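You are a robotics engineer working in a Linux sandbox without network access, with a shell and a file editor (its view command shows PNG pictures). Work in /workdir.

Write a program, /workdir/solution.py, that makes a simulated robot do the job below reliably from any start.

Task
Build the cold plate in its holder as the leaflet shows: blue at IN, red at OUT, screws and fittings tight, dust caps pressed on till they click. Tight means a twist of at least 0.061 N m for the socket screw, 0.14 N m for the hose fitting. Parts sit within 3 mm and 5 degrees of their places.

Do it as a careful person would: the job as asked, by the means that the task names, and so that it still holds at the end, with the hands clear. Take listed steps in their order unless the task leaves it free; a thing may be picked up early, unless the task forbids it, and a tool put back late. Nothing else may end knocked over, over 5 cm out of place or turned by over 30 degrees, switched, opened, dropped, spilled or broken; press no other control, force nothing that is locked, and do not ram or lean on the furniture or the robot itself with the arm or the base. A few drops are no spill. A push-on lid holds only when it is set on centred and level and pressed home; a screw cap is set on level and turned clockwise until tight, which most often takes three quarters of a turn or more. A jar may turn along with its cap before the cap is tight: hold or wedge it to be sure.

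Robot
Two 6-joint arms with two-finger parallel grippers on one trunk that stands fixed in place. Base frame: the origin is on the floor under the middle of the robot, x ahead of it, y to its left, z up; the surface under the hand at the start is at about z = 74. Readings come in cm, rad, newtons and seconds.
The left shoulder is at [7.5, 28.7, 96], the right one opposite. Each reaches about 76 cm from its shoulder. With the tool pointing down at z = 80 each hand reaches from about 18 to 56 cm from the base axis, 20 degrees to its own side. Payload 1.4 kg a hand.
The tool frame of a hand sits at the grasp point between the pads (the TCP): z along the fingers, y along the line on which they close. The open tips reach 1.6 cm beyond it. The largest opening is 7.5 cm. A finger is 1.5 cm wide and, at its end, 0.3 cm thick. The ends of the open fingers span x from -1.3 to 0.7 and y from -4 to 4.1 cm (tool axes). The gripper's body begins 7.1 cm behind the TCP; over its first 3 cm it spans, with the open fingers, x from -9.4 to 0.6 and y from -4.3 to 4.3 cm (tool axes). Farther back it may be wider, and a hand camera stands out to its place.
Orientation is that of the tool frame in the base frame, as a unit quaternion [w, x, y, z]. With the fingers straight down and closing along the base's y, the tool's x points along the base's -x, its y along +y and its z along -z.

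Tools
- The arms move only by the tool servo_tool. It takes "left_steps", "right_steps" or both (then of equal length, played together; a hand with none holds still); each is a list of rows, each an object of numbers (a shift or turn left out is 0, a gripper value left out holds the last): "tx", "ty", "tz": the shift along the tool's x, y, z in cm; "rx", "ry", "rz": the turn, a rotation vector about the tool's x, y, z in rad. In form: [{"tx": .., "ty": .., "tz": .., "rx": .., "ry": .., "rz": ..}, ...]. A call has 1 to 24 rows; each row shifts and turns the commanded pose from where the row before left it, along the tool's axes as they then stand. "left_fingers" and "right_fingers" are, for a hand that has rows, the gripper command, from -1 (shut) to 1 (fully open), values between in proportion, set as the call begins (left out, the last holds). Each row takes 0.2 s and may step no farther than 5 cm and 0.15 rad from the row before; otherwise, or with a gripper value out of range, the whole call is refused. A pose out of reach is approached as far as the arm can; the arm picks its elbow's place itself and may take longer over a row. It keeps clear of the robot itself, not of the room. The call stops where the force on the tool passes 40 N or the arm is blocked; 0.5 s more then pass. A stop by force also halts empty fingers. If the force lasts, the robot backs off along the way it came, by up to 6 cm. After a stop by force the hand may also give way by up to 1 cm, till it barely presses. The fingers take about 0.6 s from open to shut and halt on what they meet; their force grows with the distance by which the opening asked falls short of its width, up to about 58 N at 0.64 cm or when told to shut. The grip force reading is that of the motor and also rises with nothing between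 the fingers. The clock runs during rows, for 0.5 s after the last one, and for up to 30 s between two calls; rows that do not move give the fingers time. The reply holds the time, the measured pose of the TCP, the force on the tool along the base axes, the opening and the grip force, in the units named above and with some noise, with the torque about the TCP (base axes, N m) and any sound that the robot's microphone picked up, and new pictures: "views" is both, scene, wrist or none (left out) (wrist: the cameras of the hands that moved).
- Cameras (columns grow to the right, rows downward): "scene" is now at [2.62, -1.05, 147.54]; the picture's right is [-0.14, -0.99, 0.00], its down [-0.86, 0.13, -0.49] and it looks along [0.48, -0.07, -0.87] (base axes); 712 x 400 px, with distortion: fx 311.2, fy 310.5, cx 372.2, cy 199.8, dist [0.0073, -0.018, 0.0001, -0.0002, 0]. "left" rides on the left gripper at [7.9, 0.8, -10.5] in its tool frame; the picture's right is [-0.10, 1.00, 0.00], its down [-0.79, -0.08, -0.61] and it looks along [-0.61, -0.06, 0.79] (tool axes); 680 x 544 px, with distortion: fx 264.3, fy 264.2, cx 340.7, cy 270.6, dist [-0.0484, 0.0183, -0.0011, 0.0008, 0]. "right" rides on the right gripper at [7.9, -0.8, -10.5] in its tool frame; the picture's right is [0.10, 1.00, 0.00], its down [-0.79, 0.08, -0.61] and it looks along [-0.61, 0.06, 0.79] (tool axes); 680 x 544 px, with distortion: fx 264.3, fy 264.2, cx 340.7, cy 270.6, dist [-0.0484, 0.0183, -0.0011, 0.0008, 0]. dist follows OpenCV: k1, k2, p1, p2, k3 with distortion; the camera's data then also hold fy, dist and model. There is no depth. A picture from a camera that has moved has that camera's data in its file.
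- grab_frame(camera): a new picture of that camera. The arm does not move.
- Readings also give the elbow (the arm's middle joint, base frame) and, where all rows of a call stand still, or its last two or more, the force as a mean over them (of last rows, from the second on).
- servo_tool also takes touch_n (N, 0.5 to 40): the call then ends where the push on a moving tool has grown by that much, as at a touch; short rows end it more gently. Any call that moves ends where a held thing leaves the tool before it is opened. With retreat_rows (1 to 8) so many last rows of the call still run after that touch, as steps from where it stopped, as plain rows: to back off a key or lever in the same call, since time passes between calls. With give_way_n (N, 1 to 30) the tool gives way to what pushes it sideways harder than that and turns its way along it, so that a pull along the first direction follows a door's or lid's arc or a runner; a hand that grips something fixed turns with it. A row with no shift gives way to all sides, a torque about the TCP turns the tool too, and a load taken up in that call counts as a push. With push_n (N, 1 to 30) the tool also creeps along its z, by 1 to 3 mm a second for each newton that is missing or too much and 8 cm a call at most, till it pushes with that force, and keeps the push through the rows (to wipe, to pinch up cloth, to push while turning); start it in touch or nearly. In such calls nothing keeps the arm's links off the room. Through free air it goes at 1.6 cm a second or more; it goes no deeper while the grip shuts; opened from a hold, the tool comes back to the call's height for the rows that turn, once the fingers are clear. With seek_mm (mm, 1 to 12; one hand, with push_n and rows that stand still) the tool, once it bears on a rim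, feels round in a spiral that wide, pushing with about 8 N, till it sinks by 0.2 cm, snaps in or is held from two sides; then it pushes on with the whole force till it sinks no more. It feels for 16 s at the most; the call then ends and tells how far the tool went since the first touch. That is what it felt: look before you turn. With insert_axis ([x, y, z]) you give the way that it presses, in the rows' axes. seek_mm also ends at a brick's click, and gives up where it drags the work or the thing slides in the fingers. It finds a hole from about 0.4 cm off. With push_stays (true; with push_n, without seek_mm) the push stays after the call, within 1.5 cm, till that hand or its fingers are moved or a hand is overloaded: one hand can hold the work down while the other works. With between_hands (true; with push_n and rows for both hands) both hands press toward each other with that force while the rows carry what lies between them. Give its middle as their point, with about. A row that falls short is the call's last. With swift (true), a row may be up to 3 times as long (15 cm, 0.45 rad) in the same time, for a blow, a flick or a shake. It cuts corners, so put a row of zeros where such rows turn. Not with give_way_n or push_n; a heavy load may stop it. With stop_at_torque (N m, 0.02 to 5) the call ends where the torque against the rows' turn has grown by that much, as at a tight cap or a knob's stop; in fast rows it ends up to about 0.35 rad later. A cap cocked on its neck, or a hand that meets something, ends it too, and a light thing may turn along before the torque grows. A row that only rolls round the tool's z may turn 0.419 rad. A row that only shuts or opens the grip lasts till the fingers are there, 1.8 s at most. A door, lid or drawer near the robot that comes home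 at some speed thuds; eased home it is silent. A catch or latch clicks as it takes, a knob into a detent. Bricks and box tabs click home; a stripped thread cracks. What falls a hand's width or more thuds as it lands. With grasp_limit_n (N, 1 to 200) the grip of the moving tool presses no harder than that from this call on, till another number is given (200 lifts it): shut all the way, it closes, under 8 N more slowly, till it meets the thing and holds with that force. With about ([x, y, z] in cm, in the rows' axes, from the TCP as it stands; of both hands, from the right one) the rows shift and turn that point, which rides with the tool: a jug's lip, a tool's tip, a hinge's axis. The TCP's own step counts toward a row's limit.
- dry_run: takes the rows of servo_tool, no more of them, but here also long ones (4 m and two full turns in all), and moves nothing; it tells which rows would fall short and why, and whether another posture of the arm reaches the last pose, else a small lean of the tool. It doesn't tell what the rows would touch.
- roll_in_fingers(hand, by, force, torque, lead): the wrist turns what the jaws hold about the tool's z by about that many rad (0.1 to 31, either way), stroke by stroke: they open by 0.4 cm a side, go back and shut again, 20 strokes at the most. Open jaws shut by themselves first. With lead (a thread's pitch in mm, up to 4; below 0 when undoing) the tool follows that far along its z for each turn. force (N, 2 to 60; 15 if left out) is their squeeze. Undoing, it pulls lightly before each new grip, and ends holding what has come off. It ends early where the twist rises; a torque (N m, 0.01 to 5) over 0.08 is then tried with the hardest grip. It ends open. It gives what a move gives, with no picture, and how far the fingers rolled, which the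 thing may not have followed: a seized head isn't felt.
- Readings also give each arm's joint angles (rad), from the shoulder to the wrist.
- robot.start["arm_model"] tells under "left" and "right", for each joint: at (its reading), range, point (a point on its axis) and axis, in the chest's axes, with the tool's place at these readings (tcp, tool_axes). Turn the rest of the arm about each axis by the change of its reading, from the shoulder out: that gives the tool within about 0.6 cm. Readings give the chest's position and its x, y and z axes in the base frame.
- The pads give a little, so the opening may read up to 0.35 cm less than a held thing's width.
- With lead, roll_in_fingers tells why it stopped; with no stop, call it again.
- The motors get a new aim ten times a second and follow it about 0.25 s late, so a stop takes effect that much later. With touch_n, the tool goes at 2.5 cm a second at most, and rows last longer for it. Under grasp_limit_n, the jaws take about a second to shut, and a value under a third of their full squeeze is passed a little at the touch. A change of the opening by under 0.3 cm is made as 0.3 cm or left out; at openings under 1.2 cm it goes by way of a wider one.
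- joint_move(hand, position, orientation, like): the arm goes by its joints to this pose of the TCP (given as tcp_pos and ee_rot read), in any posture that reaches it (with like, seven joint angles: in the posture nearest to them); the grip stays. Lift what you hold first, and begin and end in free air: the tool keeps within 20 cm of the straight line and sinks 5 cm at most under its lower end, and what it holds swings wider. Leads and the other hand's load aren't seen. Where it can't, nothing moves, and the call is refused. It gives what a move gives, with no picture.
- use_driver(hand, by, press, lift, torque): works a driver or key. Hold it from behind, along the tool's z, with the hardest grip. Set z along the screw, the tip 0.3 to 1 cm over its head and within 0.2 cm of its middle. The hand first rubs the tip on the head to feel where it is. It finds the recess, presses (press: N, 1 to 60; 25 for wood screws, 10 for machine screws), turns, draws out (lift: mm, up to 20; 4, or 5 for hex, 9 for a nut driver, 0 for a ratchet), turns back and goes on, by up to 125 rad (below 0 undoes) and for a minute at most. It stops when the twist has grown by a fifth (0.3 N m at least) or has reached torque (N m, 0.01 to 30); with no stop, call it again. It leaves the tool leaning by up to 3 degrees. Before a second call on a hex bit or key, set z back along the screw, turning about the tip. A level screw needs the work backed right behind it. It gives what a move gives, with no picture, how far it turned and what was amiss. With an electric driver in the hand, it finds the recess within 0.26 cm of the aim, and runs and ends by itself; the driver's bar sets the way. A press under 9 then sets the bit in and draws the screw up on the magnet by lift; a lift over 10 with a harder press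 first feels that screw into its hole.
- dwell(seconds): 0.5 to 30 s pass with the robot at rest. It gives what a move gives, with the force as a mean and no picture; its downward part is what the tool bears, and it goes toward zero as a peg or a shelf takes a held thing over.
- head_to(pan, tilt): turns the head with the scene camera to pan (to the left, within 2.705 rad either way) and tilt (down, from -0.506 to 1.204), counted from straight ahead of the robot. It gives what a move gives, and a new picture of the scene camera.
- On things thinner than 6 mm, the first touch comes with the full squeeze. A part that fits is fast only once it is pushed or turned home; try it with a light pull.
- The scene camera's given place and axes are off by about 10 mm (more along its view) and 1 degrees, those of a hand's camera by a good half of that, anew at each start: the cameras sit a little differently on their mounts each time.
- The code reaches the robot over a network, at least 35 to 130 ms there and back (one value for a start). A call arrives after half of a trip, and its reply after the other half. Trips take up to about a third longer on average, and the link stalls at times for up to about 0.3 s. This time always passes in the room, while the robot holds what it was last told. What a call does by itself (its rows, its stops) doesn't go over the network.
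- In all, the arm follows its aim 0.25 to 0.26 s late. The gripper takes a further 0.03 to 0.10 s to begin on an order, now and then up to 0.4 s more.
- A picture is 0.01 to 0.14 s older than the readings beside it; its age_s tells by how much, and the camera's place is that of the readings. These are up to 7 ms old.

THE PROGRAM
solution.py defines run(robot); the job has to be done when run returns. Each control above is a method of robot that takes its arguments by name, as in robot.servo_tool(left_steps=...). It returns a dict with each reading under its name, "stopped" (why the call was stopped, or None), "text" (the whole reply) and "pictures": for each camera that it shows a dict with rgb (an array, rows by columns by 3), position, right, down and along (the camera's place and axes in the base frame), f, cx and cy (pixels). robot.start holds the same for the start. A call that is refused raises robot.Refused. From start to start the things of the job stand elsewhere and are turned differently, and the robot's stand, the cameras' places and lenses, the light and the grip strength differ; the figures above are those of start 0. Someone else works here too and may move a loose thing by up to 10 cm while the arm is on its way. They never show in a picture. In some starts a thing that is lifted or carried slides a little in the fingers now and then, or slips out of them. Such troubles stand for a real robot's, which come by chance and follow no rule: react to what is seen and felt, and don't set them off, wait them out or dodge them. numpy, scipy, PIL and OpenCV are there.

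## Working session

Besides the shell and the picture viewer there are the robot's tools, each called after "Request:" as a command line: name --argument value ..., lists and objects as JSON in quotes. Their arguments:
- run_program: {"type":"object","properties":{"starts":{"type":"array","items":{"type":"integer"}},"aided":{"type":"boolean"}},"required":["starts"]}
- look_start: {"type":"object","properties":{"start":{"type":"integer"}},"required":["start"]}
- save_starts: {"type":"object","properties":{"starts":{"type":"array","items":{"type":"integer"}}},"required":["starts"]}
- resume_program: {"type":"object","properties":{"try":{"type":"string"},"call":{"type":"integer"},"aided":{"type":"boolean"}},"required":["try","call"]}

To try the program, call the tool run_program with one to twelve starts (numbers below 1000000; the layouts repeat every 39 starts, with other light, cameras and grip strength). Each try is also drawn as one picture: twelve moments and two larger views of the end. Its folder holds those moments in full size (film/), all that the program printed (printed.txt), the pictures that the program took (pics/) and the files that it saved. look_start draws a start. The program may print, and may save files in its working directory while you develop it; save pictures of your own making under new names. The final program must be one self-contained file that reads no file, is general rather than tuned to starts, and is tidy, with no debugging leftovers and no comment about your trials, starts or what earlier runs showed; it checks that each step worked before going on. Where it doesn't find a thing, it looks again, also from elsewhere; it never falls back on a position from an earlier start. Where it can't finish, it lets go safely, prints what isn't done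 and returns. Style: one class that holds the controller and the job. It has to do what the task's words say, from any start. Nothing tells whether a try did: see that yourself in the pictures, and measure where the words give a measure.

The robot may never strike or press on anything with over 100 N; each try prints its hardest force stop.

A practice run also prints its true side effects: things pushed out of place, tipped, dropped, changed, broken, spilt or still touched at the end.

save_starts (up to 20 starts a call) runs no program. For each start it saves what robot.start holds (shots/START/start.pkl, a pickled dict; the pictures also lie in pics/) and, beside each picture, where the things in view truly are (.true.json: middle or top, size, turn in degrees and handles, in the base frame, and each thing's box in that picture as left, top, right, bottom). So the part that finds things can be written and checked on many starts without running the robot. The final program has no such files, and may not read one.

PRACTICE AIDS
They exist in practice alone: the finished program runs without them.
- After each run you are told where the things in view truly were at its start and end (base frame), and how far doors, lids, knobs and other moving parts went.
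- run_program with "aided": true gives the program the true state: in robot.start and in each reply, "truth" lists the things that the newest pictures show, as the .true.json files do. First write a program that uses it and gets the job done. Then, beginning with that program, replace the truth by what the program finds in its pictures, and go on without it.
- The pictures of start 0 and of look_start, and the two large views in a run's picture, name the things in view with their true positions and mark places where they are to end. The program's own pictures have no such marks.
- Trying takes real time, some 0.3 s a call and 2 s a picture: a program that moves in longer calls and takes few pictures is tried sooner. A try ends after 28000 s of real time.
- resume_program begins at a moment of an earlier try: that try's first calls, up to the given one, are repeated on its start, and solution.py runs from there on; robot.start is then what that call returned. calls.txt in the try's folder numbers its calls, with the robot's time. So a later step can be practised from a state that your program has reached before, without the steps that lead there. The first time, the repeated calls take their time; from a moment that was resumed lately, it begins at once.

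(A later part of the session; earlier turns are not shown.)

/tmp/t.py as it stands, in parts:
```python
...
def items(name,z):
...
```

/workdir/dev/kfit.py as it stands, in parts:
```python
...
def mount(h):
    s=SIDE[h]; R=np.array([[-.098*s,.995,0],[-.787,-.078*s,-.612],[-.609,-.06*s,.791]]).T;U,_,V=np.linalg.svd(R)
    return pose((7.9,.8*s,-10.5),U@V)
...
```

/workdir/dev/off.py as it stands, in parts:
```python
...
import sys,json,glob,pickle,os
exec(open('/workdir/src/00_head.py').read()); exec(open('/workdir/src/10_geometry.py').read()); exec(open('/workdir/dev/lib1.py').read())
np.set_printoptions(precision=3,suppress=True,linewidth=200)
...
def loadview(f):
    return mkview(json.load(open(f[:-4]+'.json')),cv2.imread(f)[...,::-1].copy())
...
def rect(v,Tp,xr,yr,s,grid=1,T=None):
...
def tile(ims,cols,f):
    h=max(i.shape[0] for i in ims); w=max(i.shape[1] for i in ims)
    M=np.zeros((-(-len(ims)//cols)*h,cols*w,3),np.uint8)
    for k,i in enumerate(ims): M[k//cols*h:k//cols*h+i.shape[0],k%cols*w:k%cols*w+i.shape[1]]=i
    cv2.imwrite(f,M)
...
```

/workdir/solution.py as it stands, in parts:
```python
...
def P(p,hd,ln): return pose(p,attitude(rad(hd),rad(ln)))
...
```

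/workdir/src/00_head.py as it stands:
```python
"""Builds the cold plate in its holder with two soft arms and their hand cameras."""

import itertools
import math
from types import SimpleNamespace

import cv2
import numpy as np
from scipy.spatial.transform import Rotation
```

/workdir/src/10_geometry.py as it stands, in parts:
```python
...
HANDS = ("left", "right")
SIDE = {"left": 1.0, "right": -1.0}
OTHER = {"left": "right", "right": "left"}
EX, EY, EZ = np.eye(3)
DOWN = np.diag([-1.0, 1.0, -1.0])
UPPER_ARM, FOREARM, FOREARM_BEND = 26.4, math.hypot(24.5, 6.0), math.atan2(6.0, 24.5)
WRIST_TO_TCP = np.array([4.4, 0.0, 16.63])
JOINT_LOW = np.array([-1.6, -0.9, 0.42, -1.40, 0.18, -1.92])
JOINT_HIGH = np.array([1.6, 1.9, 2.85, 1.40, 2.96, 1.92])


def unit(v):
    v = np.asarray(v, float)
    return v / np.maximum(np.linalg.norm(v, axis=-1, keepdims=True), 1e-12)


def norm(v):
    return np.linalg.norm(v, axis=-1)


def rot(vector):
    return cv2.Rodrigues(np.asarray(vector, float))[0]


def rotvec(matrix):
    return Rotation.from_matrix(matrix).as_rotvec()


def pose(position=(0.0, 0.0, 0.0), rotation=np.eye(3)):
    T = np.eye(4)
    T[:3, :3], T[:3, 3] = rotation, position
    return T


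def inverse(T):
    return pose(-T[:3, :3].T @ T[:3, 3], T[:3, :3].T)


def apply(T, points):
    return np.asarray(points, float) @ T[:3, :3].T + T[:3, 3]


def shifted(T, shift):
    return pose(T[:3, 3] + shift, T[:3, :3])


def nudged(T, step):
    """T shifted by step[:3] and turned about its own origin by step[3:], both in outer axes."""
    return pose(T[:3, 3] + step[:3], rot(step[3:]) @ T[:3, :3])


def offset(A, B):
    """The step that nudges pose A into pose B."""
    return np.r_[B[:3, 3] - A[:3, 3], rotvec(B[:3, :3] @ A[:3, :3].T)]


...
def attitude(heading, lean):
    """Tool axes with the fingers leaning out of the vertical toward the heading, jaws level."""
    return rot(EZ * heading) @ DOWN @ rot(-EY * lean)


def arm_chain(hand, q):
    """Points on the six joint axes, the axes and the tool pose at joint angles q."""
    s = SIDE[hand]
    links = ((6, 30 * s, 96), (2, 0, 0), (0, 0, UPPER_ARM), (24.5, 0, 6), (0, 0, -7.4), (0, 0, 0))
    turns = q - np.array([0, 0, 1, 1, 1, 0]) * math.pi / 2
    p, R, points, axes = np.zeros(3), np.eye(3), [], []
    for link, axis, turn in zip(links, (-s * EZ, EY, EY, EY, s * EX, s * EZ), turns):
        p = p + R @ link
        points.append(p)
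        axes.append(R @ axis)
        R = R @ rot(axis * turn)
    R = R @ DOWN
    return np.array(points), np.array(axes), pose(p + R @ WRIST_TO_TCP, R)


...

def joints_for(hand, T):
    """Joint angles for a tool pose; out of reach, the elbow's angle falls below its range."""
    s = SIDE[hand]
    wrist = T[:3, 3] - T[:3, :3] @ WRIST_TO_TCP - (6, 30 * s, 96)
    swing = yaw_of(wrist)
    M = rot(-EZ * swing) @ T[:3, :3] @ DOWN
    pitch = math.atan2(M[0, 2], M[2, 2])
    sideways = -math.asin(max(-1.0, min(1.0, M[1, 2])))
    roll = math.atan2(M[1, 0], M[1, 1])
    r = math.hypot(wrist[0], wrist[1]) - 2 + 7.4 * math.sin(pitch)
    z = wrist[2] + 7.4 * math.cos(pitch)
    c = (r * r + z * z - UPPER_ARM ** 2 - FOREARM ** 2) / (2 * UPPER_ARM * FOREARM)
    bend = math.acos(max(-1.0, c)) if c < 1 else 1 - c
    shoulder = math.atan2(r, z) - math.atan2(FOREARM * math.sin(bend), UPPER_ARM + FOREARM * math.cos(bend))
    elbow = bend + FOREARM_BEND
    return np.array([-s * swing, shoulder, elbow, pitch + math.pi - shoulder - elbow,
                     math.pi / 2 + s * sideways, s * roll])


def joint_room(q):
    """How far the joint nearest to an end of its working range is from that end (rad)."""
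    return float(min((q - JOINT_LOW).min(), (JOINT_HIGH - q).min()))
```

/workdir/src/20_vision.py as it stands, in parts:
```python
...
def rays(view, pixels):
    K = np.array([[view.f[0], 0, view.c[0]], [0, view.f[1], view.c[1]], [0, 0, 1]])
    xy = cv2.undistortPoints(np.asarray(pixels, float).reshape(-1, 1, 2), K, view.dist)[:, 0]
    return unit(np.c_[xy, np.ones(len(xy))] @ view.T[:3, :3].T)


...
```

```bash
cd /workdir && python - <<'E'
s=open('src/10_geometry.py').read()
a=s.index('def arm_chain');b=s.index('def joints_for')
s=s[:a]+'''def lever(arm):
    """Carries a step of a pose over to a point that lies by arm from the pose's origin."""
    M = np.eye(6)
    M[:3, 3:] = ((0, arm[2], -arm[1]), (-arm[2], 0, arm[0]), (arm[1], -arm[0], 0))
    return M


def arm_chain(hand, q):
    """Points on the six joint axes, the axes, the tool pose and the links' turns at joint angles q."""
    s = SIDE[hand]
    links = ((6, 30 * s, 96), (2, 0, 0), (0, 0, UPPER_ARM), (24.5, 0, 6), (0, 0, -7.4), (0, 0, 0))
    turns = q - np.array([0, 0, 1, 1, 1, 0]) * math.pi / 2
    p, R, points, axes, frames = np.zeros(3), np.eye(3), [], [], []
    for link, axis, turn in zip(links, (-s * EZ, EY, EY, EY, s * EX, s * EZ), turns):
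        p = p + R @ link
        points.append(p)
        axes.append(R @ axis)
        frames.append(R)
        R = R @ rot(axis * turn)
    R = R @ DOWN
    return np.array(points), np.array(axes), pose(p + R @ WRIST_TO_TCP, R), frames


def forward(hand, q):
    return arm_chain(hand, q)[2]


def jacobian(hand, q):
    points, axes, T, _ = arm_chain(hand, q)
    return np.vstack([np.cross(axes, T[:3, 3] - points).T, axes.T])


'''+s[b:]
s=s.rstrip()+'''


# What sets the true tool apart from the one that is read: the joints' zeros, the place and tilt of
# each link, the wrist's flex, the play in the first joint, and last the camera's seat on its mount.
ERROR_SPREAD = np.r_[[0.01] * 3, [0.04] * 3, 2.5, 2.5, 0.5, [0.012] * 3, ([0.08] * 3 + [0.0014] * 3) * 5,
                     [0.005] * 3, 0.0015, [0.7] * 3, [0.008] * 3]
ERROR_MEAN = np.r_[np.zeros(45), -0.002, np.zeros(6)]


def true_tool(hand, q, swing, errors):
    """The true tool pose at the joint readings q, and its steps per change of each error."""
    points, axes, T, frames = arm_chain(hand, q + errors[:6])
    levers = [lever(T[:3, 3] - p) for p in points]
    J = np.array([M[:, 3:] @ axis for M, axis in zip(levers, axes)]).T
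    load = 0.06 * np.cross(points - apply(T, (-4.2, 0, -9)), axes)[:, 2]
    links = [np.hstack([M[:, :3] @ R, M[:, 3:] @ R]) for M, R in zip(levers, frames)]
    slopes = np.hstack([J, *links, (J * load)[:, 3:], J[:, :1] * swing, np.zeros((6, 6))])
    return nudged(T, slopes[:, 6:] @ errors[6:]), slopes


def camera_mount(hand, errors):
    """The pose of a hand's camera in its tool frame."""
    tilted = np.array([[0, -0.791, -0.612], [1, 0, 0], [0, -0.612, 0.791]])
    drawn = pose((7.9, 0.8 * SIDE[hand], -10.5), rot(EZ * 0.098 * SIDE[hand]) @ rot(rotvec(tilted)))
    return nudged(drawn, errors[-6:])


def hand_balls(hand, opening):
    """Balls (x, y, z, radius) in the tool frame that outline the gripper; the fingers come first."""
    finger = ((0.57, 0.0, 1.55, 0), (0.57, 0.28, 1.55, 0), (-0.6, 0.0, 1.55, 0), (-0.6, 0.28, 1.55, 0),
              (0.32, 0.25, 0.5, 0.25), (0.2, 0.4, -0.6, 0.37), (0.1, 0.5, -1.7, 0.47), (-0.2, 0.85, -3.2, 0.77),
              (-0.5, 1.2, -4.7, 1.07), (-1.55, 0.25, 0, 0.25), (-2.85, 0.4, -1.6, 0.35), (-4.4, 0.6, -3.4, 0.45),
              (-6.6, 0.7, -5.1, 0.8), (-8.6, 0.8, -5.8, 0.9))
    balls = [(x, s * (opening / 2 + y), z, r) for x, y, z, r in finger for s in (1, -1)]
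    balls += [(x, y, -8.6, 1.7) for x in (-7.9, -4.4, -0.9) for y in (-3.2, 0, 3.2)]
    balls += [(-4.4, 0, z, 3.6) for z in (-12, -16.6)]
    balls += [(x, y + 0.8 * SIDE[hand], z, 0.6) for y in (-1.7, 0, 1.7)
              for x, z in ((9.3, -10.7), (9.3, -12.8), (6.8, -11.6), (3.5, -11.5))]
    return np.array(balls)


def arm_balls(hand, q):
    """Balls in the base frame that outline the wrist's motors and the forearm."""
    points, axes, _, _ = arm_chain(hand, q)
    outward = SIDE[hand] * axes[4]
    centres = [points[4] + 3.5 * outward, points[4] + 7.5 * outward, points[3] + 4 * outward]
    centres += [points[3] + k * (points[2] - points[3]) for k in (0, 0.25, 0.5)]
    return np.c_[centres, np.full(len(centres), 4.0)]


def box_gaps(balls, boxes):
    """The gap between each box (pose, half sizes) and each ball."""
    frames, halves = np.array([b[0] for b in boxes]), np.array([b[1] for b in boxes])
    beyond = np.abs((balls[None, :, :3] - frames[:, None, :3, 3]) @ frames[:, :3, :3]) - halves[:, None]
    return norm(np.maximum(beyond, 0)) + np.minimum(beyond.max(2), 0) - balls[:, 3]


'''
open('src/10_geometry.py','w').write(s)
E
cat > /tmp/a.py <<'E'
exec(open('dev/off.py').read())
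import time
x=ERROR_MEAN+np.random.randn(52)*ERROR_SPREAD;q=np.array([.4,.5,1.7,.2,1.5,.3]);t=time.time()
for i in range(100):T,S=true_tool('left',q,1,x)
print(time.time()-t,S.shape,len(ERROR_SPREAD));print(camera_mount('left',ERROR_MEAN),camera_mount('right',ERROR_MEAN))
ims=[]
for s,H in ((0,(48.5,-2)),(5,(58.5,3))):
    v=loadview(sorted(glob.glob(f'runs/008_start{s}/pics/*scene.png'))[-1])
    ims.append(rect(v,pose((*H,74),np.array([[0,1,0],[1,0,0],[0,0,-1]])),(52,-44),(22,-26),12,4))
tile(ims,1,'/tmp/a.png')
E
python /tmp/a.py
```

```text
0.015908241271972656 (6, 52) 52
[[ -0.098  -0.787  -0.609   7.9  ]
 [  0.995  -0.077  -0.06    0.8  ]
 [  0.     -0.612   0.791 -10.5  ]
 [  0.      0.      0.      1.   ]] [[  0.098  -0.787  -0.609   7.9  ]
 [  0.995   0.077   0.06   -0.8  ]
 [  0.     -0.612   0.791 -10.5  ]
 [  0.      0.      0.      1.   ]]
```

View /tmp/a.png

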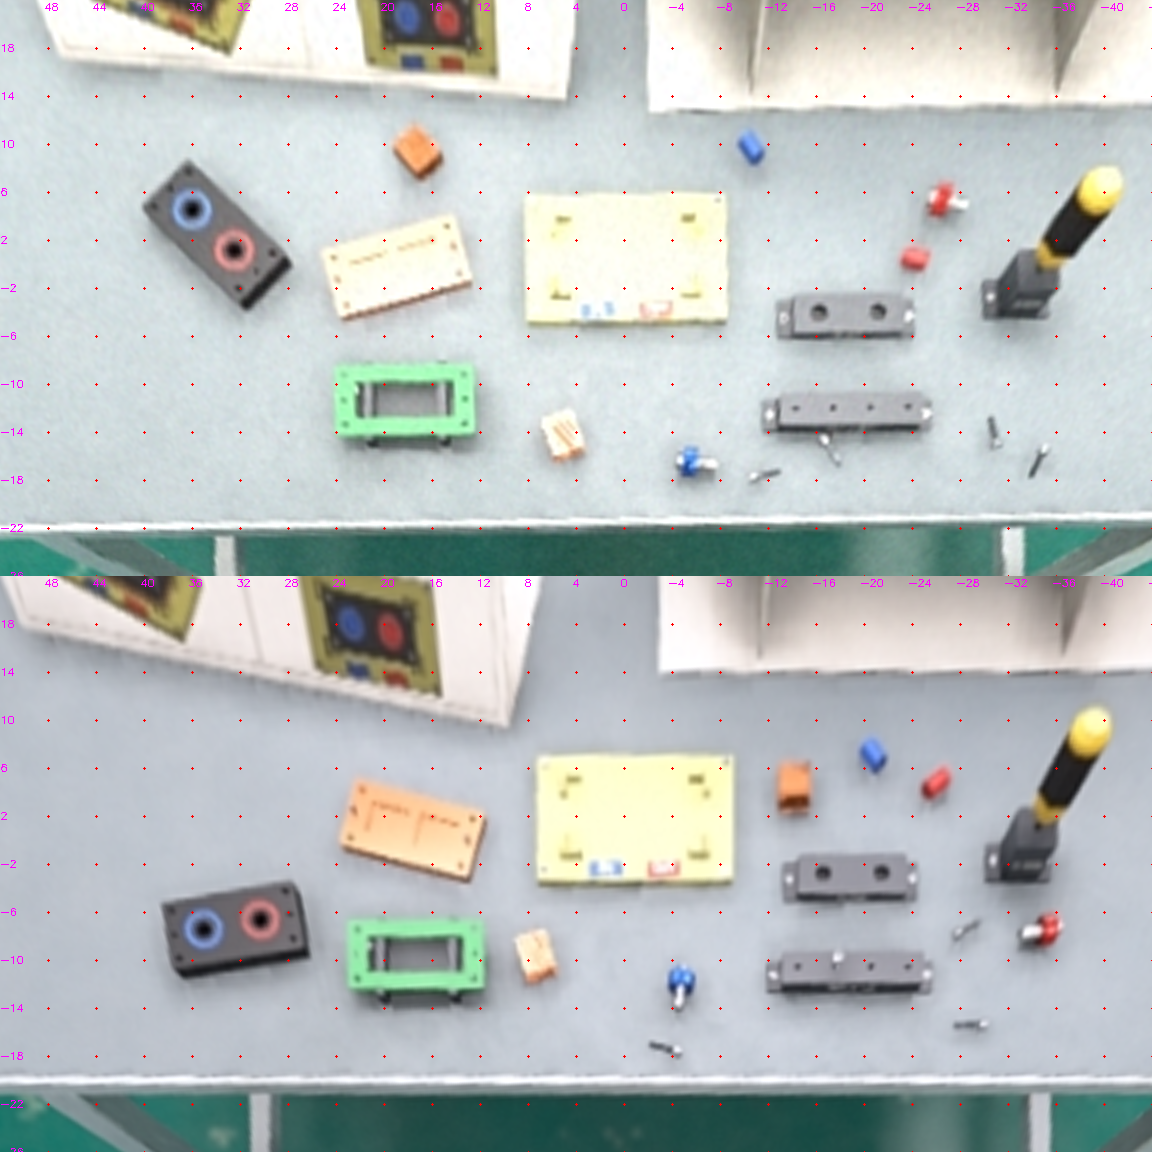

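```bash
cd /workdir && cat > src/40_motion.py <<'E'
# ----------------------------------------------------------------------------------------------
# The controller and the job
# ----------------------------------------------------------------------------------------------

FRICTION_BAND = np.array([0.004, 0.014, 0.010, 0.008, 0.007, 0.006])


class Assembler:
    """Moves the arms, finds the parts and builds the cold plate."""

    def __init__(self, robot):
        self.robot = robot
        self.now = dict(robot.start)
        self.things = []
        self.holder = None
        self.arms = {hand: SimpleNamespace(
            aim=self.joints(hand), way=np.ones(6), lag={1: FRICTION_BAND.copy(), -1: -FRICTION_BAND},
            errors=ERROR_MEAN.copy(), sightings=[], fingers=None, held=None, grasp=None) for hand in HANDS)

    # ---- readings ----------------------------------------------------------------------------

    def call(self, control, **arguments):
        reply = getattr(self.robot, control)(**arguments)
        self.now.update(reply)
        return reply

    def joints(self, hand):
        """The joint angles, made to agree with the tool position, which is read more finely."""
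        T = pose(self.now[hand + "_tcp_pos"], Rotation.from_quat(np.roll(self.now[hand + "_ee_rot"], -1)).as_matrix())
        q = np.delete(self.now[hand + "_joint angles"], 2)
        J = jacobian(hand, q) * np.array([[100], [100], [100], [1000], [1000], [1000]])
        miss = offset(forward(hand, q), T) * (100, 100, 100, 1000, 1000, 1000)
        return q + np.linalg.solve(J.T @ J + 1e6 * np.eye(6), J.T @ miss)

    def tool(self, hand, q=None):
        arm = self.arms[hand]
        return true_tool(hand, self.joints(hand) if q is None else q, arm.way[0], arm.errors)[0]

    def opening(self, hand):
        return self.now[hand + "_grip_width"]

    def solve(self, hand, T):
        """The joint readings at which the true tool stands at T."""
        arm = self.arms[hand]
        q = joints_for(hand, T) - arm.errors[:6]
        for _ in range(2):
            slopes = true_tool(hand, np.clip(q, JOINT_LOW, JOINT_HIGH), arm.way[0], arm.errors)[1]
            q = joints_for(hand, nudged(T, -slopes[:, 6:] @ arm.errors[6:])) - arm.errors[:6]
        return q

    # ---- motion ------------------------------------------------------------------------------

    def drive(self, hand, aims, pace=3.0, **options):
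        """Sends the commanded joint angles through the aims, by pace cm a row at most."""
        arm, path = self.arms[hand], [self.arms[hand].aim]
        for aim in aims:
            probes = [forward(hand, q) for q in np.linspace(path[-1], aim, 7)]
            steps = 6 * np.array([offset(A, B) for A, B in itertools.pairwise(probes)])
            count = int(max(norm(steps[:, :3]).max() / pace, norm(steps[:, 3:]).max() / 0.135)) + 1
            path += list(np.linspace(path[-1], aim, count + 1)[1:])
        for first in range(0, len(path) - 1, 24):
            part = path[first:first + 25]
            steps = [inverse(forward(hand, a)) @ forward(hand, b) for a, b in itertools.pairwise(part)]
            rows = [dict(zip(("tx", "ty", "tz", "rx", "ry", "rz"), offset(np.eye(4), D).tolist())) for D in steps]
            reply = self.call("servo_tool", **{hand + "_steps": rows}, **options)
            arm.aim = part[-1]
            if reply["stopped"]:
                arm.aim = self.joints(hand)
                break
        return reply

    def move(self, hand, path, pace=3.0, free=True, **options):
        """Takes the joints along a path, leading each by the lag that its friction is known to cause."""
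        arm, aims = self.arms[hand], []
        last, aim = self.joints(hand), self.arms[hand].aim
        for q in path:
            moving = np.abs(q - last) > 0.0003
            arm.way = np.where(moving, np.sign(q - last), arm.way)
            aim = np.where(moving, q + np.where(arm.way > 0, arm.lag[1], arm.lag[-1]), aim)
            last = np.where(moving, q, last)
            aims.append(aim)
        reply = self.drive(hand, aims, pace, **options)
        if free and not reply["stopped"]:
            lag = np.clip(arm.aim - self.joints(hand), -0.05, 0.05)
            for way in (1, -1):
                arm.lag[way] += 0.6 * (lag - arm.lag[way]) * (moving & (arm.way == way))
        return reply

    def slide(self, hand, T, pace=1.5, **options):
        """Moves the tool to T in a straight line."""
        start = self.tool(hand)
        step = offset(start, T)
        count = int(max(norm(step[:3]) / (0.8 * pace), norm(step[3:]) / 0.11)) + 1
        path = [self.solve(hand, nudged(start, step * k / count)) for k in range(1, count + 1)]
        return self.move(hand, path, max(pace, 3.0), **options)

    def settle(self, hand, T, within=0.05, point=(0.0, 0.0, 0.0), tries=10):
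        """Corrects the tool until a point of it is within so many cm of where it is with the tool at T."""
        arm, goal = self.arms[hand], T @ pose(point)
        weights = np.array([1, 1, 1, 5, 5, 5])
        for _ in range(tries):
            q, tool = self.joints(hand), self.tool(hand)
            miss = offset(tool @ pose(point), goal)
            if norm(miss * (1, 1, 0.6, 3, 3, 3)) < within:
                return True
            J = lever(tool[:3, :3] @ point) @ jacobian(hand, q + arm.errors[:6]) * weights[:, None]
            effort = np.full(6, 4.0)
            for _ in range(2):
                step = np.linalg.solve(J.T @ J + np.diag(effort), J.T @ (weights * miss))
                effort = np.where((step * arm.way < 0) & (np.abs(step) < 0.003), 2000.0, 4.0)
            if self.move(hand, [q + 0.6 * step])["stopped"]:
                break
        return False

    def set_fingers(self, hand, opening, force=200):
        """Opens the fingers so wide, or shuts them with a limited force, and gives the opening reached."""
        order = {hand + "_fingers": float(np.clip(opening / 3.75 - 1, -1, 1)), "grasp_limit_n": force}
        for _ in range(4):
            before = self.opening(hand)
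            self.drive(hand, [self.arms[hand].aim] * 2, **order)
            if min(abs(self.opening(hand) - before), abs(self.opening(hand) - opening) - 0.15) < 0.04:
                break
        return self.opening(hand)

    # ---- keeping clear -----------------------------------------------------------------------

    def balls(self, hand, q, T, opening):
        arm = self.arms[hand]
        local = hand_balls(hand, opening)
        return np.vstack([np.c_[apply(T, local[:, :3]), local[:, 3]],
                          arm_balls(hand, q + arm.errors[:6]) + np.r_[arm.errors[6:9], 0]])

    def clearance(self, hand, T, opening=None, spare=(), q=None):
        """The least gap (cm) round the hand with the tool at T; below zero where the arm cannot stand so.

        The fingertips may come near the table, and the fingers near the things to spare.
        """
        q = self.solve(hand, T) if q is None else q
        if joint_room(q) < 0:
            return joint_room(q) - 10
        balls = self.balls(hand, q, T, self.opening(hand) if opening is None else opening)
        held = [arm.held for arm in self.arms.values()]
        boxes = [(thing.T @ frame, half, any(thing is s for s in spare)) for thing in self.things
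                 if not any(thing is h for h in held) for frame, half in thing.boxes]
        boxes += [(shifted(frame, self.arms[hand].errors[6:9]), half, False) for frame, half in ROBOT_BOXES]
        gaps = box_gaps(balls, boxes)
        gaps[[box[2] for box in boxes], :FINGER_BALLS] = np.inf
        other = OTHER[hand]
        others = self.balls(other, self.arms[other].aim, self.tool(other, self.arms[other].aim), self.opening(other))
        between = norm(balls[:, None, :3] - others[:, :3]) - balls[:, 3:] - others[:, 3]
        return min(gaps.min(), between.min() - 1, (balls[TIP_BALLS:, 2] - balls[TIP_BALLS:, 3]).min() - TABLE)

    def passable(self, hand, path, margin, spare):
        """Tells if the joint path keeps the margin, or near its ends as much as they have themselves."""
        stops = np.vstack([np.linspace(a, b, int(np.abs(b - a).max() / 0.06) + 2) for a, b in itertools.pairwise(path)])
        poses = [self.tool(hand, q) for q in stops]
        gaps = np.array([self.clearance(hand, T, spare=spare, q=np.clip(q, JOINT_LOW, JOINT_HIGH))
                         for q, T in zip(stops, poses)])
        return gaps.min() >= min(margin, gaps[0] - 0.1, gaps[-1] - 0.1)

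    def raised(self, hand, T, height):
        """Joints for a pose over T at that height, drawn toward the shoulder where the reach is short."""
        inward = unit((6 - T[0, 3], 30 * SIDE[hand] - T[1, 3], 0))
        lift = max(height - T[2, 3], 0)
        options = [self.solve(hand, shifted(T, lift * (EZ + k * inward))) for k in (0, 0.25, -0.25, 0.5)]
        return np.clip(max(options, key=lambda q: min(joint_room(q), 0)), JOINT_LOW, JOINT_HIGH)

    def travel(self, hand, T, spare=(), **options):
        """Takes the tool to T over the top of everything."""
        start, here, goal = self.joints(hand), self.tool(hand), self.solve(hand, T)
        floor = TABLE + (9 if self.arms[hand].held else 0)
        for margin, height in itertools.product((2.0, 0.8), (floor, TABLE + 12, TABLE + 18, TABLE + 24, TABLE + 30)):
            path = [self.raised(hand, here, height), self.raised(hand, T, height), goal]
            if joint_room(goal) >= 0 and self.passable(hand, [start] + path, margin, spare):
                path = [q for q, end in zip(path, (here, T)) if end[2, 3] < height] + [goal]
                if not self.move(hand, path, 3.0 if self.arms[hand].held else 4.0, **options)["stopped"]:
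                    return
                break
        raise RuntimeError(f"the {hand} arm has no free way to {T[:3, 3].round(1)}")

    def park(self, hand):
        s = SIDE[hand]
        T = pose((22, 45 * s, 102), attitude(0.7 * s, 0.35))
        if norm(offset(self.tool(hand), T)) > 4:
            self.travel(hand, T)

    def bearing(self, hand, point):
        return math.atan2(point[1] - 30 * SIDE[hand], point[0] - 6)

E
python - <<'E'
s=open('/workdir/src/10_geometry.py').read()
s=s.replace('''JOINT_HIGH = np.array([1.6, 1.9, 2.85, 1.40, 2.96, 1.92])
''','''JOINT_HIGH = np.array([1.6, 1.9, 2.85, 1.40, 2.96, 1.92])
TABLE = 74.0
''')
s=s.replace('''def hand_balls(''','''ROBOT_BOXES = [(pose((0, 0, 70)), (14, 40, 19.5)), (pose((0, 0, 120)), (8, 10, 40))]
TIP_BALLS, FINGER_BALLS = 12, 22


def hand_balls(''')
s=s.replace('''(0.32, 0.25, 0.5, 0.25), (0.2, 0.4, -0.6, 0.37), (0.1, 0.5, -1.7, 0.47), (-0.2, 0.85, -3.2, 0.77),
              (-0.5, 1.2, -4.7, 1.07), (-1.55, 0.25, 0, 0.25),''','''(0.32, 0.25, 0.5, 0.25), (-1.55, 0.25, 0, 0.25), (0.2, 0.4, -0.6, 0.37), (0.1, 0.5, -1.7, 0.47),
              (-0.2, 0.85, -3.2, 0.77), (-0.5, 1.2, -4.7, 1.07),''')
open('/workdir/src/10_geometry.py','w').write(s)
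E
cat > dev/e3.py <<'E'

import pickle
def run(robot):
    a=Assembler(robot);h='left';f=open('o.txt','w');P=lambda p,hd,ln:pose(p,attitude(np.radians(hd),np.radians(ln)))
    pr=lambda *x:print(*x,file=f,flush=True)
    a.park('right');rng=np.random.default_rng(0)
    T0=P([50,8,84.],-25,40);a.travel(h,T0);n=[0];c=a.call
    def call(*x,**k): n[0]+=1;return c(*x,**k)
    a.call=call
    for i in range(16):
        T=nudged(T0,rng.uniform(-1,1,6)*[1,1,1,.05,.05,.05]*(2 if i%2==0 else .15));a.slide(h,T);e=[]
        for k in range(10):
            m=offset(a.tool(h),T);e.append(f'{norm(m[:3])*10:.1f}/{norm(m[3:])*1e3:.0f}')
            if a.settle(h,T,.04,tries=1):break
        pr(*e)
    pr({k:(v*1e3).round() for k,v in a.arms[h].lag.items()})
    # self collision probes
    out=[]
    for i in range(400):
        T=P([rng.uniform(16,36),rng.uniform(-5,40),rng.uniform(76,100)],rng.uniform(-120,90),rng.uniform(-30,55));q=joints_for(h,T)
        if joint_room(q)<0:continue
        A=forward(h,a.arms[h].aim);Ts=[forward(h,x) for x in np.linspace(a.arms[h].aim,q,13)]
        o=robot.dry_run(left_steps=[dict(zip(("tx","ty","tz","rx","ry","rz"),offset(np.eye(4),inverse(A)@B).tolist())) for A,B in zip(Ts,Ts[1:])])
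        out.append((a.arms[h].aim,q,o['text']))
        if len(out)>=70:break
    pickle.dump(out,open('dry.pkl','wb'))
E
cat src/00_head.py src/10_geometry.py src/40_motion.py dev/e3.py > solution.py
```

```text
(no output)
```

Request:
run_program --starts '[0]' --aided true

```text
start 0: the program crashed; ended at 0 s after 0 calls; force stops 0; side effects: none; picture: runs/012_start0/film.png
truly, at the start (base frame, cm): copper base plate middle [48.0, 16.8, 74.9], turned 105.0 degrees; skived fin insert middle [33.9, 3.3, 74.6], turned -160.0 degrees; skived fin insert middle [57.3, 15.0, 74.6], turned 40.0 degrees; fibre gasket middle [36.5, 16.0, 75.8], turned -90.0 degrees; manifold block middle [50.6, 31.5, 74.8], turned -135.0 degrees; socket screw middle [32.5, -18.7, 74.3], turned 124.0 degrees; socket screw middle [30.7, -13.2, 74.3], turned -146.0 degrees; socket screw middle [31.4, -35.5, 74.3], turned -134.0 degrees; socket screw middle [34.0, -32.0, 74.3], turned -61.0 degrees; hose fitting middle [31.4, -7.5, 75.1], turned -97.0 degrees; dust cap middle [57.3, -12.4, 74.7], turned 34.0 degrees; hose fitting middle [52.5, -28.1, 75.1], turned -105.0 degrees; dust cap middle [48.1, -25.6, 74.7], turned 72.0 degrees; hex driver middle [45.1, -34.1, 80.9], turned -90.0 degrees
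truly, at the end (base frame, cm): copper base plate middle [48.0, 16.8, 74.9], turned 105.0 degrees; skived fin insert middle [33.9, 3.3, 74.6], turned -160.0 degrees; skived fin insert middle [57.3, 15.0, 74.6], turned 40.0 degrees; fibre gasket middle [36.5, 16.0, 75.8], turned -90.0 degrees; manifold block middle [50.6, 31.5, 74.8], turned -135.0 degrees; socket screw middle [32.5, -18.7, 74.3], turned 124.0 degrees; socket screw middle [30.7, -13.2, 74.3], turned -146.0 degrees; socket screw middle [31.4, -35.5, 74.3], turned -134.0 degrees; socket screw middle [34.0, -32.0, 74.3], turned -61.0 degrees; hose fitting middle [31.4, -7.5, 75.1], turned -97.0 degrees; dust cap middle [57.3, -12.4, 74.7], turned 34.0 degrees; hose fitting middle [52.5, -28.1, 75.1], turned -105.0 degrees; dust cap middle [48.1, -25.6, 74.7], turned 72.0 degrees; hex driver middle [45.1, -34.1, 80.9], turned -90.0 degrees
Traceback (most recent call last):
  File "solution.py", line 226
    errors=ERROR_MEAN.copy(), sightings=[], fingers=None, held=None, grasp=None) for hand in HANDS)
                                                                                                  ^
SyntaxError: closing parenthesis ')' does not match opening parenthesis '{' on line 224
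```

```bash
cd /workdir && d=$(ls -d runs/*|tail -1); cat $d/o.txt; python -c "
import pickle,collections
o=pickle.load(open('$d/dry.pkl','rb'))
for t,n in collections.Counter(x[2][:260] for x in o).most_common(6):print(n,t)"
```

```text
cat: runs/012_start0/o.txt: No such file or directory
Traceback (most recent call last):
  File "<string>", line 3, in <module>
    o=pickle.load(open('runs/012_start0/dry.pkl','rb'))
                  ~~~~^^^^^^^^^^^^^^^^^^^^^^^^^^^^^^^^
FileNotFoundError: [Errno 2] No such file or directory: 'runs/012_start0/dry.pkl'
```

```bash
cd /workdir && sed -i 's/grasp=None) for hand in HANDS)/grasp=None) for hand in HANDS}/' src/40_motion.py && cat > dev/build.py <<'E'
import sys,glob,symtable,builtins,re
s=''.join(open(f).read() for f in sorted(glob.glob('/workdir/src/*.py'))+sys.argv[1:])
compile(s,'solution.py','exec');top=symtable.symtable(s,'s','exec')
known={x.get_name() for x in top.get_symbols() if x.is_assigned() or x.is_imported() or x.is_namespace()}|set(dir(builtins))
def walk(t):
    for x in t.get_symbols():
        if x.is_global() and x.is_referenced() and x.get_name() not in known: print('UNDEFINED',x.get_name(),'in',t.get_name())
    for c in t.get_children():walk(c)
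walk(top)
for m in set(re.findall(r'self\.(\w+)\(',s)):
    if f'def {m}(' not in s: print('NO METHOD',m)
open('/workdir/solution.py','w').write(s);print('built',s.count('\n'),'lines')
E
python dev/build.py dev/e3.py
```

```text
built 569 lines
```

Request:
run_program --starts '[0]' --aided true

```text
start 0: the program ran to its end; ended at 129 s after 209 calls; force stops 0; side effects: none; picture: runs/013_start0/film.png
truly, at the start (base frame, cm): copper base plate middle [48.0, 16.8, 74.9], turned 105.0 degrees; skived fin insert middle [33.9, 3.3, 74.6], turned -160.0 degrees; skived fin insert middle [57.3, 15.0, 74.6], turned 40.0 degrees; fibre gasket middle [36.5, 16.0, 75.8], turned -90.0 degrees; manifold block middle [50.6, 31.5, 74.8], turned -135.0 degrees; socket screw middle [32.5, -18.7, 74.3], turned 124.0 degrees; socket screw middle [30.7, -13.2, 74.3], turned -146.0 degrees; socket screw middle [31.4, -35.5, 74.3], turned -134.0 degrees; socket screw middle [34.0, -32.0, 74.3], turned -61.0 degrees; hose fitting middle [31.4, -7.5, 75.1], turned -97.0 degrees; dust cap middle [57.3, -12.4, 74.7], turned 34.0 degrees; hose fitting middle [52.5, -28.1, 75.1], turned -105.0 degrees; dust cap middle [48.1, -25.6, 74.7], turned 72.0 degrees; hex driver middle [45.1, -34.1, 80.9], turned -90.0 degrees
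truly, at the end (base frame, cm): copper base plate middle [48.0, 16.8, 74.9], turned 105.0 degrees; skived fin insert middle [33.9, 3.3, 74.6], turned -160.0 degrees; skived fin insert middle [57.3, 15.0, 74.6], turned 40.0 degrees; fibre gasket middle [36.5, 16.0, 75.8], turned -90.0 degrees; manifold block middle [50.6, 31.5, 74.8], turned -135.0 degrees; socket screw middle [32.5, -18.7, 74.3], turned 124.0 degrees; socket screw middle [30.7, -13.2, 74.3], turned -146.0 degrees; socket screw middle [31.4, -35.5, 74.3], turned -134.0 degrees; socket screw middle [34.0, -32.0, 74.3], turned -61.0 degrees; hose fitting middle [31.4, -7.5, 75.1], turned -97.0 degrees; dust cap middle [57.3, -12.4, 74.7], turned 34.0 degrees; hose fitting middle [52.5, -28.1, 75.1], turned -105.0 degrees; dust cap middle [48.1, -25.6, 74.7], turned 72.0 degrees; cold plate leaflet middle [73.4, 22.7, 87.3], turned -95.0 degrees; hex driver middle [45.1, -34.1, 80.9], turned -90.0 degrees; fansink leaflet middle [70.6, -25.0, 87.3], turned 90.0 degrees
```

```bash
cd /workdir && d=$(ls -d runs/*|tail -1); cat $d/o.txt; python -c "
import pickle,collections
o=pickle.load(open('$d/dry.pkl','rb'))
for t,n in collections.Counter(x[2][:260] for x in o).most_common(6):print(n,t)"
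```

```text
0.9/5 0.5/3 0.4/3 0.9/6 2.5/8 0.7/6 2.3/8 2.6/10 0.8/3 0.7/5
2.8/11 1.0/6 2.3/5 1.3/6 1.5/7 0.8/8 2.4/9 1.6/7 1.5/7 2.2/3
1.4/7 1.6/5 1.4/4 0.5/4
1.5/7 1.1/7 0.9/6 0.8/6 0.6/4 0.5/4 0.2/5
1.5/7 1.5/7 1.5/7 1.8/8 1.6/4 1.9/4 0.6/2 0.6/3 0.5/3 0.5/4
2.0/7 2.1/7 2.0/7 1.1/4 1.1/3 0.9/2 0.7/7 1.3/3 1.0/2 0.9/3
1.3/2 1.1/2 0.7/1 0.8/2 0.8/2 1.0/1 0.9/5 0.9/6 1.8/6 0.8/8
3.2/5 2.5/5 1.5/1 1.2/1 0.6/2 0.7/2 0.8/2 2.1/8 1.2/7 1.2/4
1.7/6 1.5/6 0.8/6 0.7/6 0.7/6 0.9/5 1.6/5 3.0/11 2.3/11 0.6/4
2.5/10 1.1/6 2.5/10 0.8/5 0.7/5 0.5/5 0.5/4 0.1/4
1.8/3 1.7/5 1.1/7 1.1/8 1.3/5 0.6/6 1.3/5 1.0/9 0.4/9 0.8/8
1.9/3 0.3/4
1.9/4 1.9/3 1.4/5 0.6/5 3.1/8 1.6/6 1.0/5 0.8/5 4.1/8 3.1/11
2.3/8 1.1/3 0.3/1
0.6/4 0.6/4 0.4/3
2.2/4 1.0/7 0.6/6 0.6/6 1.0/2 0.5/3 0.5/3 0.5/3 0.8/4 1.3/8
{1: array([ 5., 12.,  9.,  2.,  5.,  6.]), -1: array([ -5., -16.,  -8.,  -7.,  -7.,  -5.])}
64 every row is in reach
1 left hand would fall short: row 11, 12 (row 11: the arm would meet the robot's body; short by 2.5 cm and 0.07 rad; no clear posture reaches the last pose from here; it does with the tool turned by [-0.14, 0.209, 0.0] rad about the base axes)
1 left hand would fall short: row 11, 12 (row 11: the arm would meet the robot's body; short by 0.7 cm and 0.035 rad; no clear posture reaches the last pose from here; it does with the tool turned by [0.262, 0.367, -0.262] rad about the base axes)
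1 left hand would fall short: row 12 (row 12: the arm would meet the robot's body; short by 2.5 cm and 0.035 rad; no clear posture reaches the last pose from here; it does with the tool turned by [-0.105, 0.489, -0.122] rad about the base axes)
1 left hand would fall short: row 11, 12 (row 11: the arm would meet the robot's body; short by 2.1 cm and 0.087 rad; no clear posture reaches the last pose from here)
1 left hand would fall short: row 11, 12 (row 11: the arm would meet the robot's body; short by 0.7 cm and 0.0 rad; no clear posture reaches the last pose from here; it does with the tool turned by [-0.384, 0.209, -0.297] rad about the base axes)
```

```bash
cd /workdir && cat > /tmp/a.py <<'E'
exec(open('dev/off.py').read());import re
o=pickle.load(open('runs/013_start0/dry.pkl','rb'));S=[]
for a,q,t in o:
    m=re.search(r'short: row ([\d, ]+)',t);bad=[int(x) for x in m.group(1).split(',')] if m else []
    for k,x in enumerate(np.linspace(a,q,13)):
        if k<8: continue
        T=forward('left',x);b=hand_balls('left',7.5);b=np.vstack([np.c_[apply(T,b[:,:3]),b[:,3]],arm_balls('left',x)]);i=np.argmin(b[:,0]-b[:,3])
        S.append((round(b[i,0]-b[i,3],1),k in bad,b[i,1:3].round().tolist(),int(i)))
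print(*[f'{a}{"X" if b else ""}{c}{d}' for a,b,c,d in sorted(S)[:40]])
v=loadview('start0/pics/000_scene.png');r=rays(v,[[188,325],[520,277]])
for z in (74,80,85,89):print(z,v.T[:3,3]+r*((z-v.T[2,3])/r[:,2:]))
E
python /tmp/a.py
```

```text
0.2[27.0, 115.0]56 1.2[29.0, 116.0]56 1.8[30.0, 118.0]56 2.8[30.0, 120.0]56 2.8[31.0, 117.0]56 3.4[30.0, 121.0]56 3.4X[28.0, 115.0]56 3.9[27.0, 116.0]56 3.9[30.0, 119.0]56 4.4[32.0, 121.0]56 4.7[27.0, 116.0]56 4.8[31.0, 121.0]56 4.8[32.0, 118.0]56 5.1[26.0, 116.0]56 5.4[29.0, 117.0]56 5.5[25.0, 120.0]56 5.5[30.0, 121.0]56 5.7[30.0, 117.0]56 6.2[25.0, 116.0]56 6.2[30.0, 120.0]56 6.3[32.0, 121.0]56 6.4X[29.0, 113.0]56 6.5[25.0, 117.0]56 6.7[23.0, 120.0]56 6.7[25.0, 119.0]56 7.0[32.0, 121.0]56 7.2[29.0, 118.0]56 7.2[33.0, 118.0]56 7.6[30.0, 118.0]56 7.7[30.0, 121.0]56 7.8[24.0, 117.0]56 8.0[24.0, 119.0]56 8.0[34.0, 116.0]56 8.1[22.0, 120.0]56 8.1[23.0, 117.0]56 8.1X[28.0, 113.0]56 8.4[33.0, 121.0]56 8.5[4.0, 100.0]48 8.5[30.0, 120.0]56 9.0[28.0, 118.0]56
74 [[ 17.656  37.897  74.   ]
 [ 17.324 -38.674  74.   ]]
80 [[ 16.429  34.719  80.   ]
 [ 16.125 -35.604  80.   ]]
85 [[ 15.407  32.071  85.   ]
 [ 15.125 -33.046  85.   ]]
89 [[ 14.589  29.953  89.   ]
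 [ 14.325 -31.     89.   ]]
```

```bash
cd /workdir && cat > /tmp/a.py <<'E'
exec(open('dev/off.py').read());import re
o=pickle.load(open('runs/013_start0/dry.pkl','rb'));S=[]
for a,q,t in o:
    m=re.search(r'short: row ([\d, ]+)',t);bad=[int(x) for x in m.group(1).split(',')] if m else []
    for k,x in enumerate(np.linspace(a,q,13)):
        if k<8: continue
        T=forward('left',x);b=hand_balls('left',7.5);b=np.c_[apply(T,b[:,:3]),b[:,3]];i=np.argmin(b[:,0]-b[:,3])
        S.append((round(b[i,0]-b[i,3],1),k in bad,b[i,1:3].round().astype(int).tolist(),int(i),b,x))
S.sort(key=lambda s:s[0]);print(*[f'{a}{"X" if b else ""}{c}' for a,b,c,d,_,_ in S[:36]])
print([(s[0],s[2],s[5].round(1).tolist()) for s in S if s[1]])
E
python /tmp/a.py
```

```text
3.9[40, 96] 5.2X[22, 95] 6.1[41, 97] 7.1[21, 95] 8.0[12, 99] 8.5[4, 100] 8.8[42, 97] 9.2[20, 96] 9.4[31, 108] 9.4[12, 99] 10.2[4, 99] 10.7[4, 88] 11.0[11, 99] 11.1X[9, 83] 11.2X[18, 90] 11.3[21, 103] 11.4[18, 96] 11.6[32, 107] 11.6[42, 107] 11.7X[32, 85] 11.7[35, 108] 11.7[-4, 97] 11.8X[8, 84] 12.0[4, 89] 12.0[42, 98] 12.1[4, 99] 12.4[14, 93] 12.5X[31, 100] 12.6[18, 92] 12.8[11, 99] 12.8X[8, 85] 12.9[-4, 100] 13.0[21, 97] 13.2[20, 102] 13.4X[8, 82] 13.5[-3, 96]
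[(np.float64(5.2), [22, 95], [0.9, -0.4, 2.6, 0.6, 1.7, 0.3]), (np.float64(11.1), [9, 83], [1.0, 0.2, 2.5, 0.6, 2.3, 1.8]), (np.float64(11.2), [18, 90], [0.3, -0.2, 2.8, 0.5, 0.9, -1.5]), (np.float64(11.7), [32, 85], [-0.3, 0.0, 2.8, -0.1, 1.7, 0.2]), (np.float64(11.8), [8, 84], [0.9, 0.2, 2.4, 0.6, 2.3, 1.6]), (np.float64(12.5), [31, 100], [-0.6, 0.2, 2.4, 1.1, 1.4, 0.3]), (np.float64(12.8), [8, 85], [0.9, 0.2, 2.4, 0.5, 2.2, 1.5]), (np.float64(13.4), [8, 82], [1.0, 0.4, 2.4, -0.2, 1.8, 0.4]), (np.float64(13.8), [32, 98], [-0.5, 0.2, 2.3, 1.0, 1.4, 0.3]), (np.float64(14.1), [32, 86], [-0.3, 0.0, 2.7, -0.1, 1.7, 0.2]), (np.float64(14.1), [8, 86], [0.8, 0.3, 2.3, 0.5, 2.1, 1.3]), (np.float64(14.3), [16, 91], [0.3, -0.2, 2.7, 0.5, 1.0, -1.4]), (np.float64(15.1), [8, 82], [1.0, 0.4, 2.3, -0.2, 1.8, 0.4])]
```

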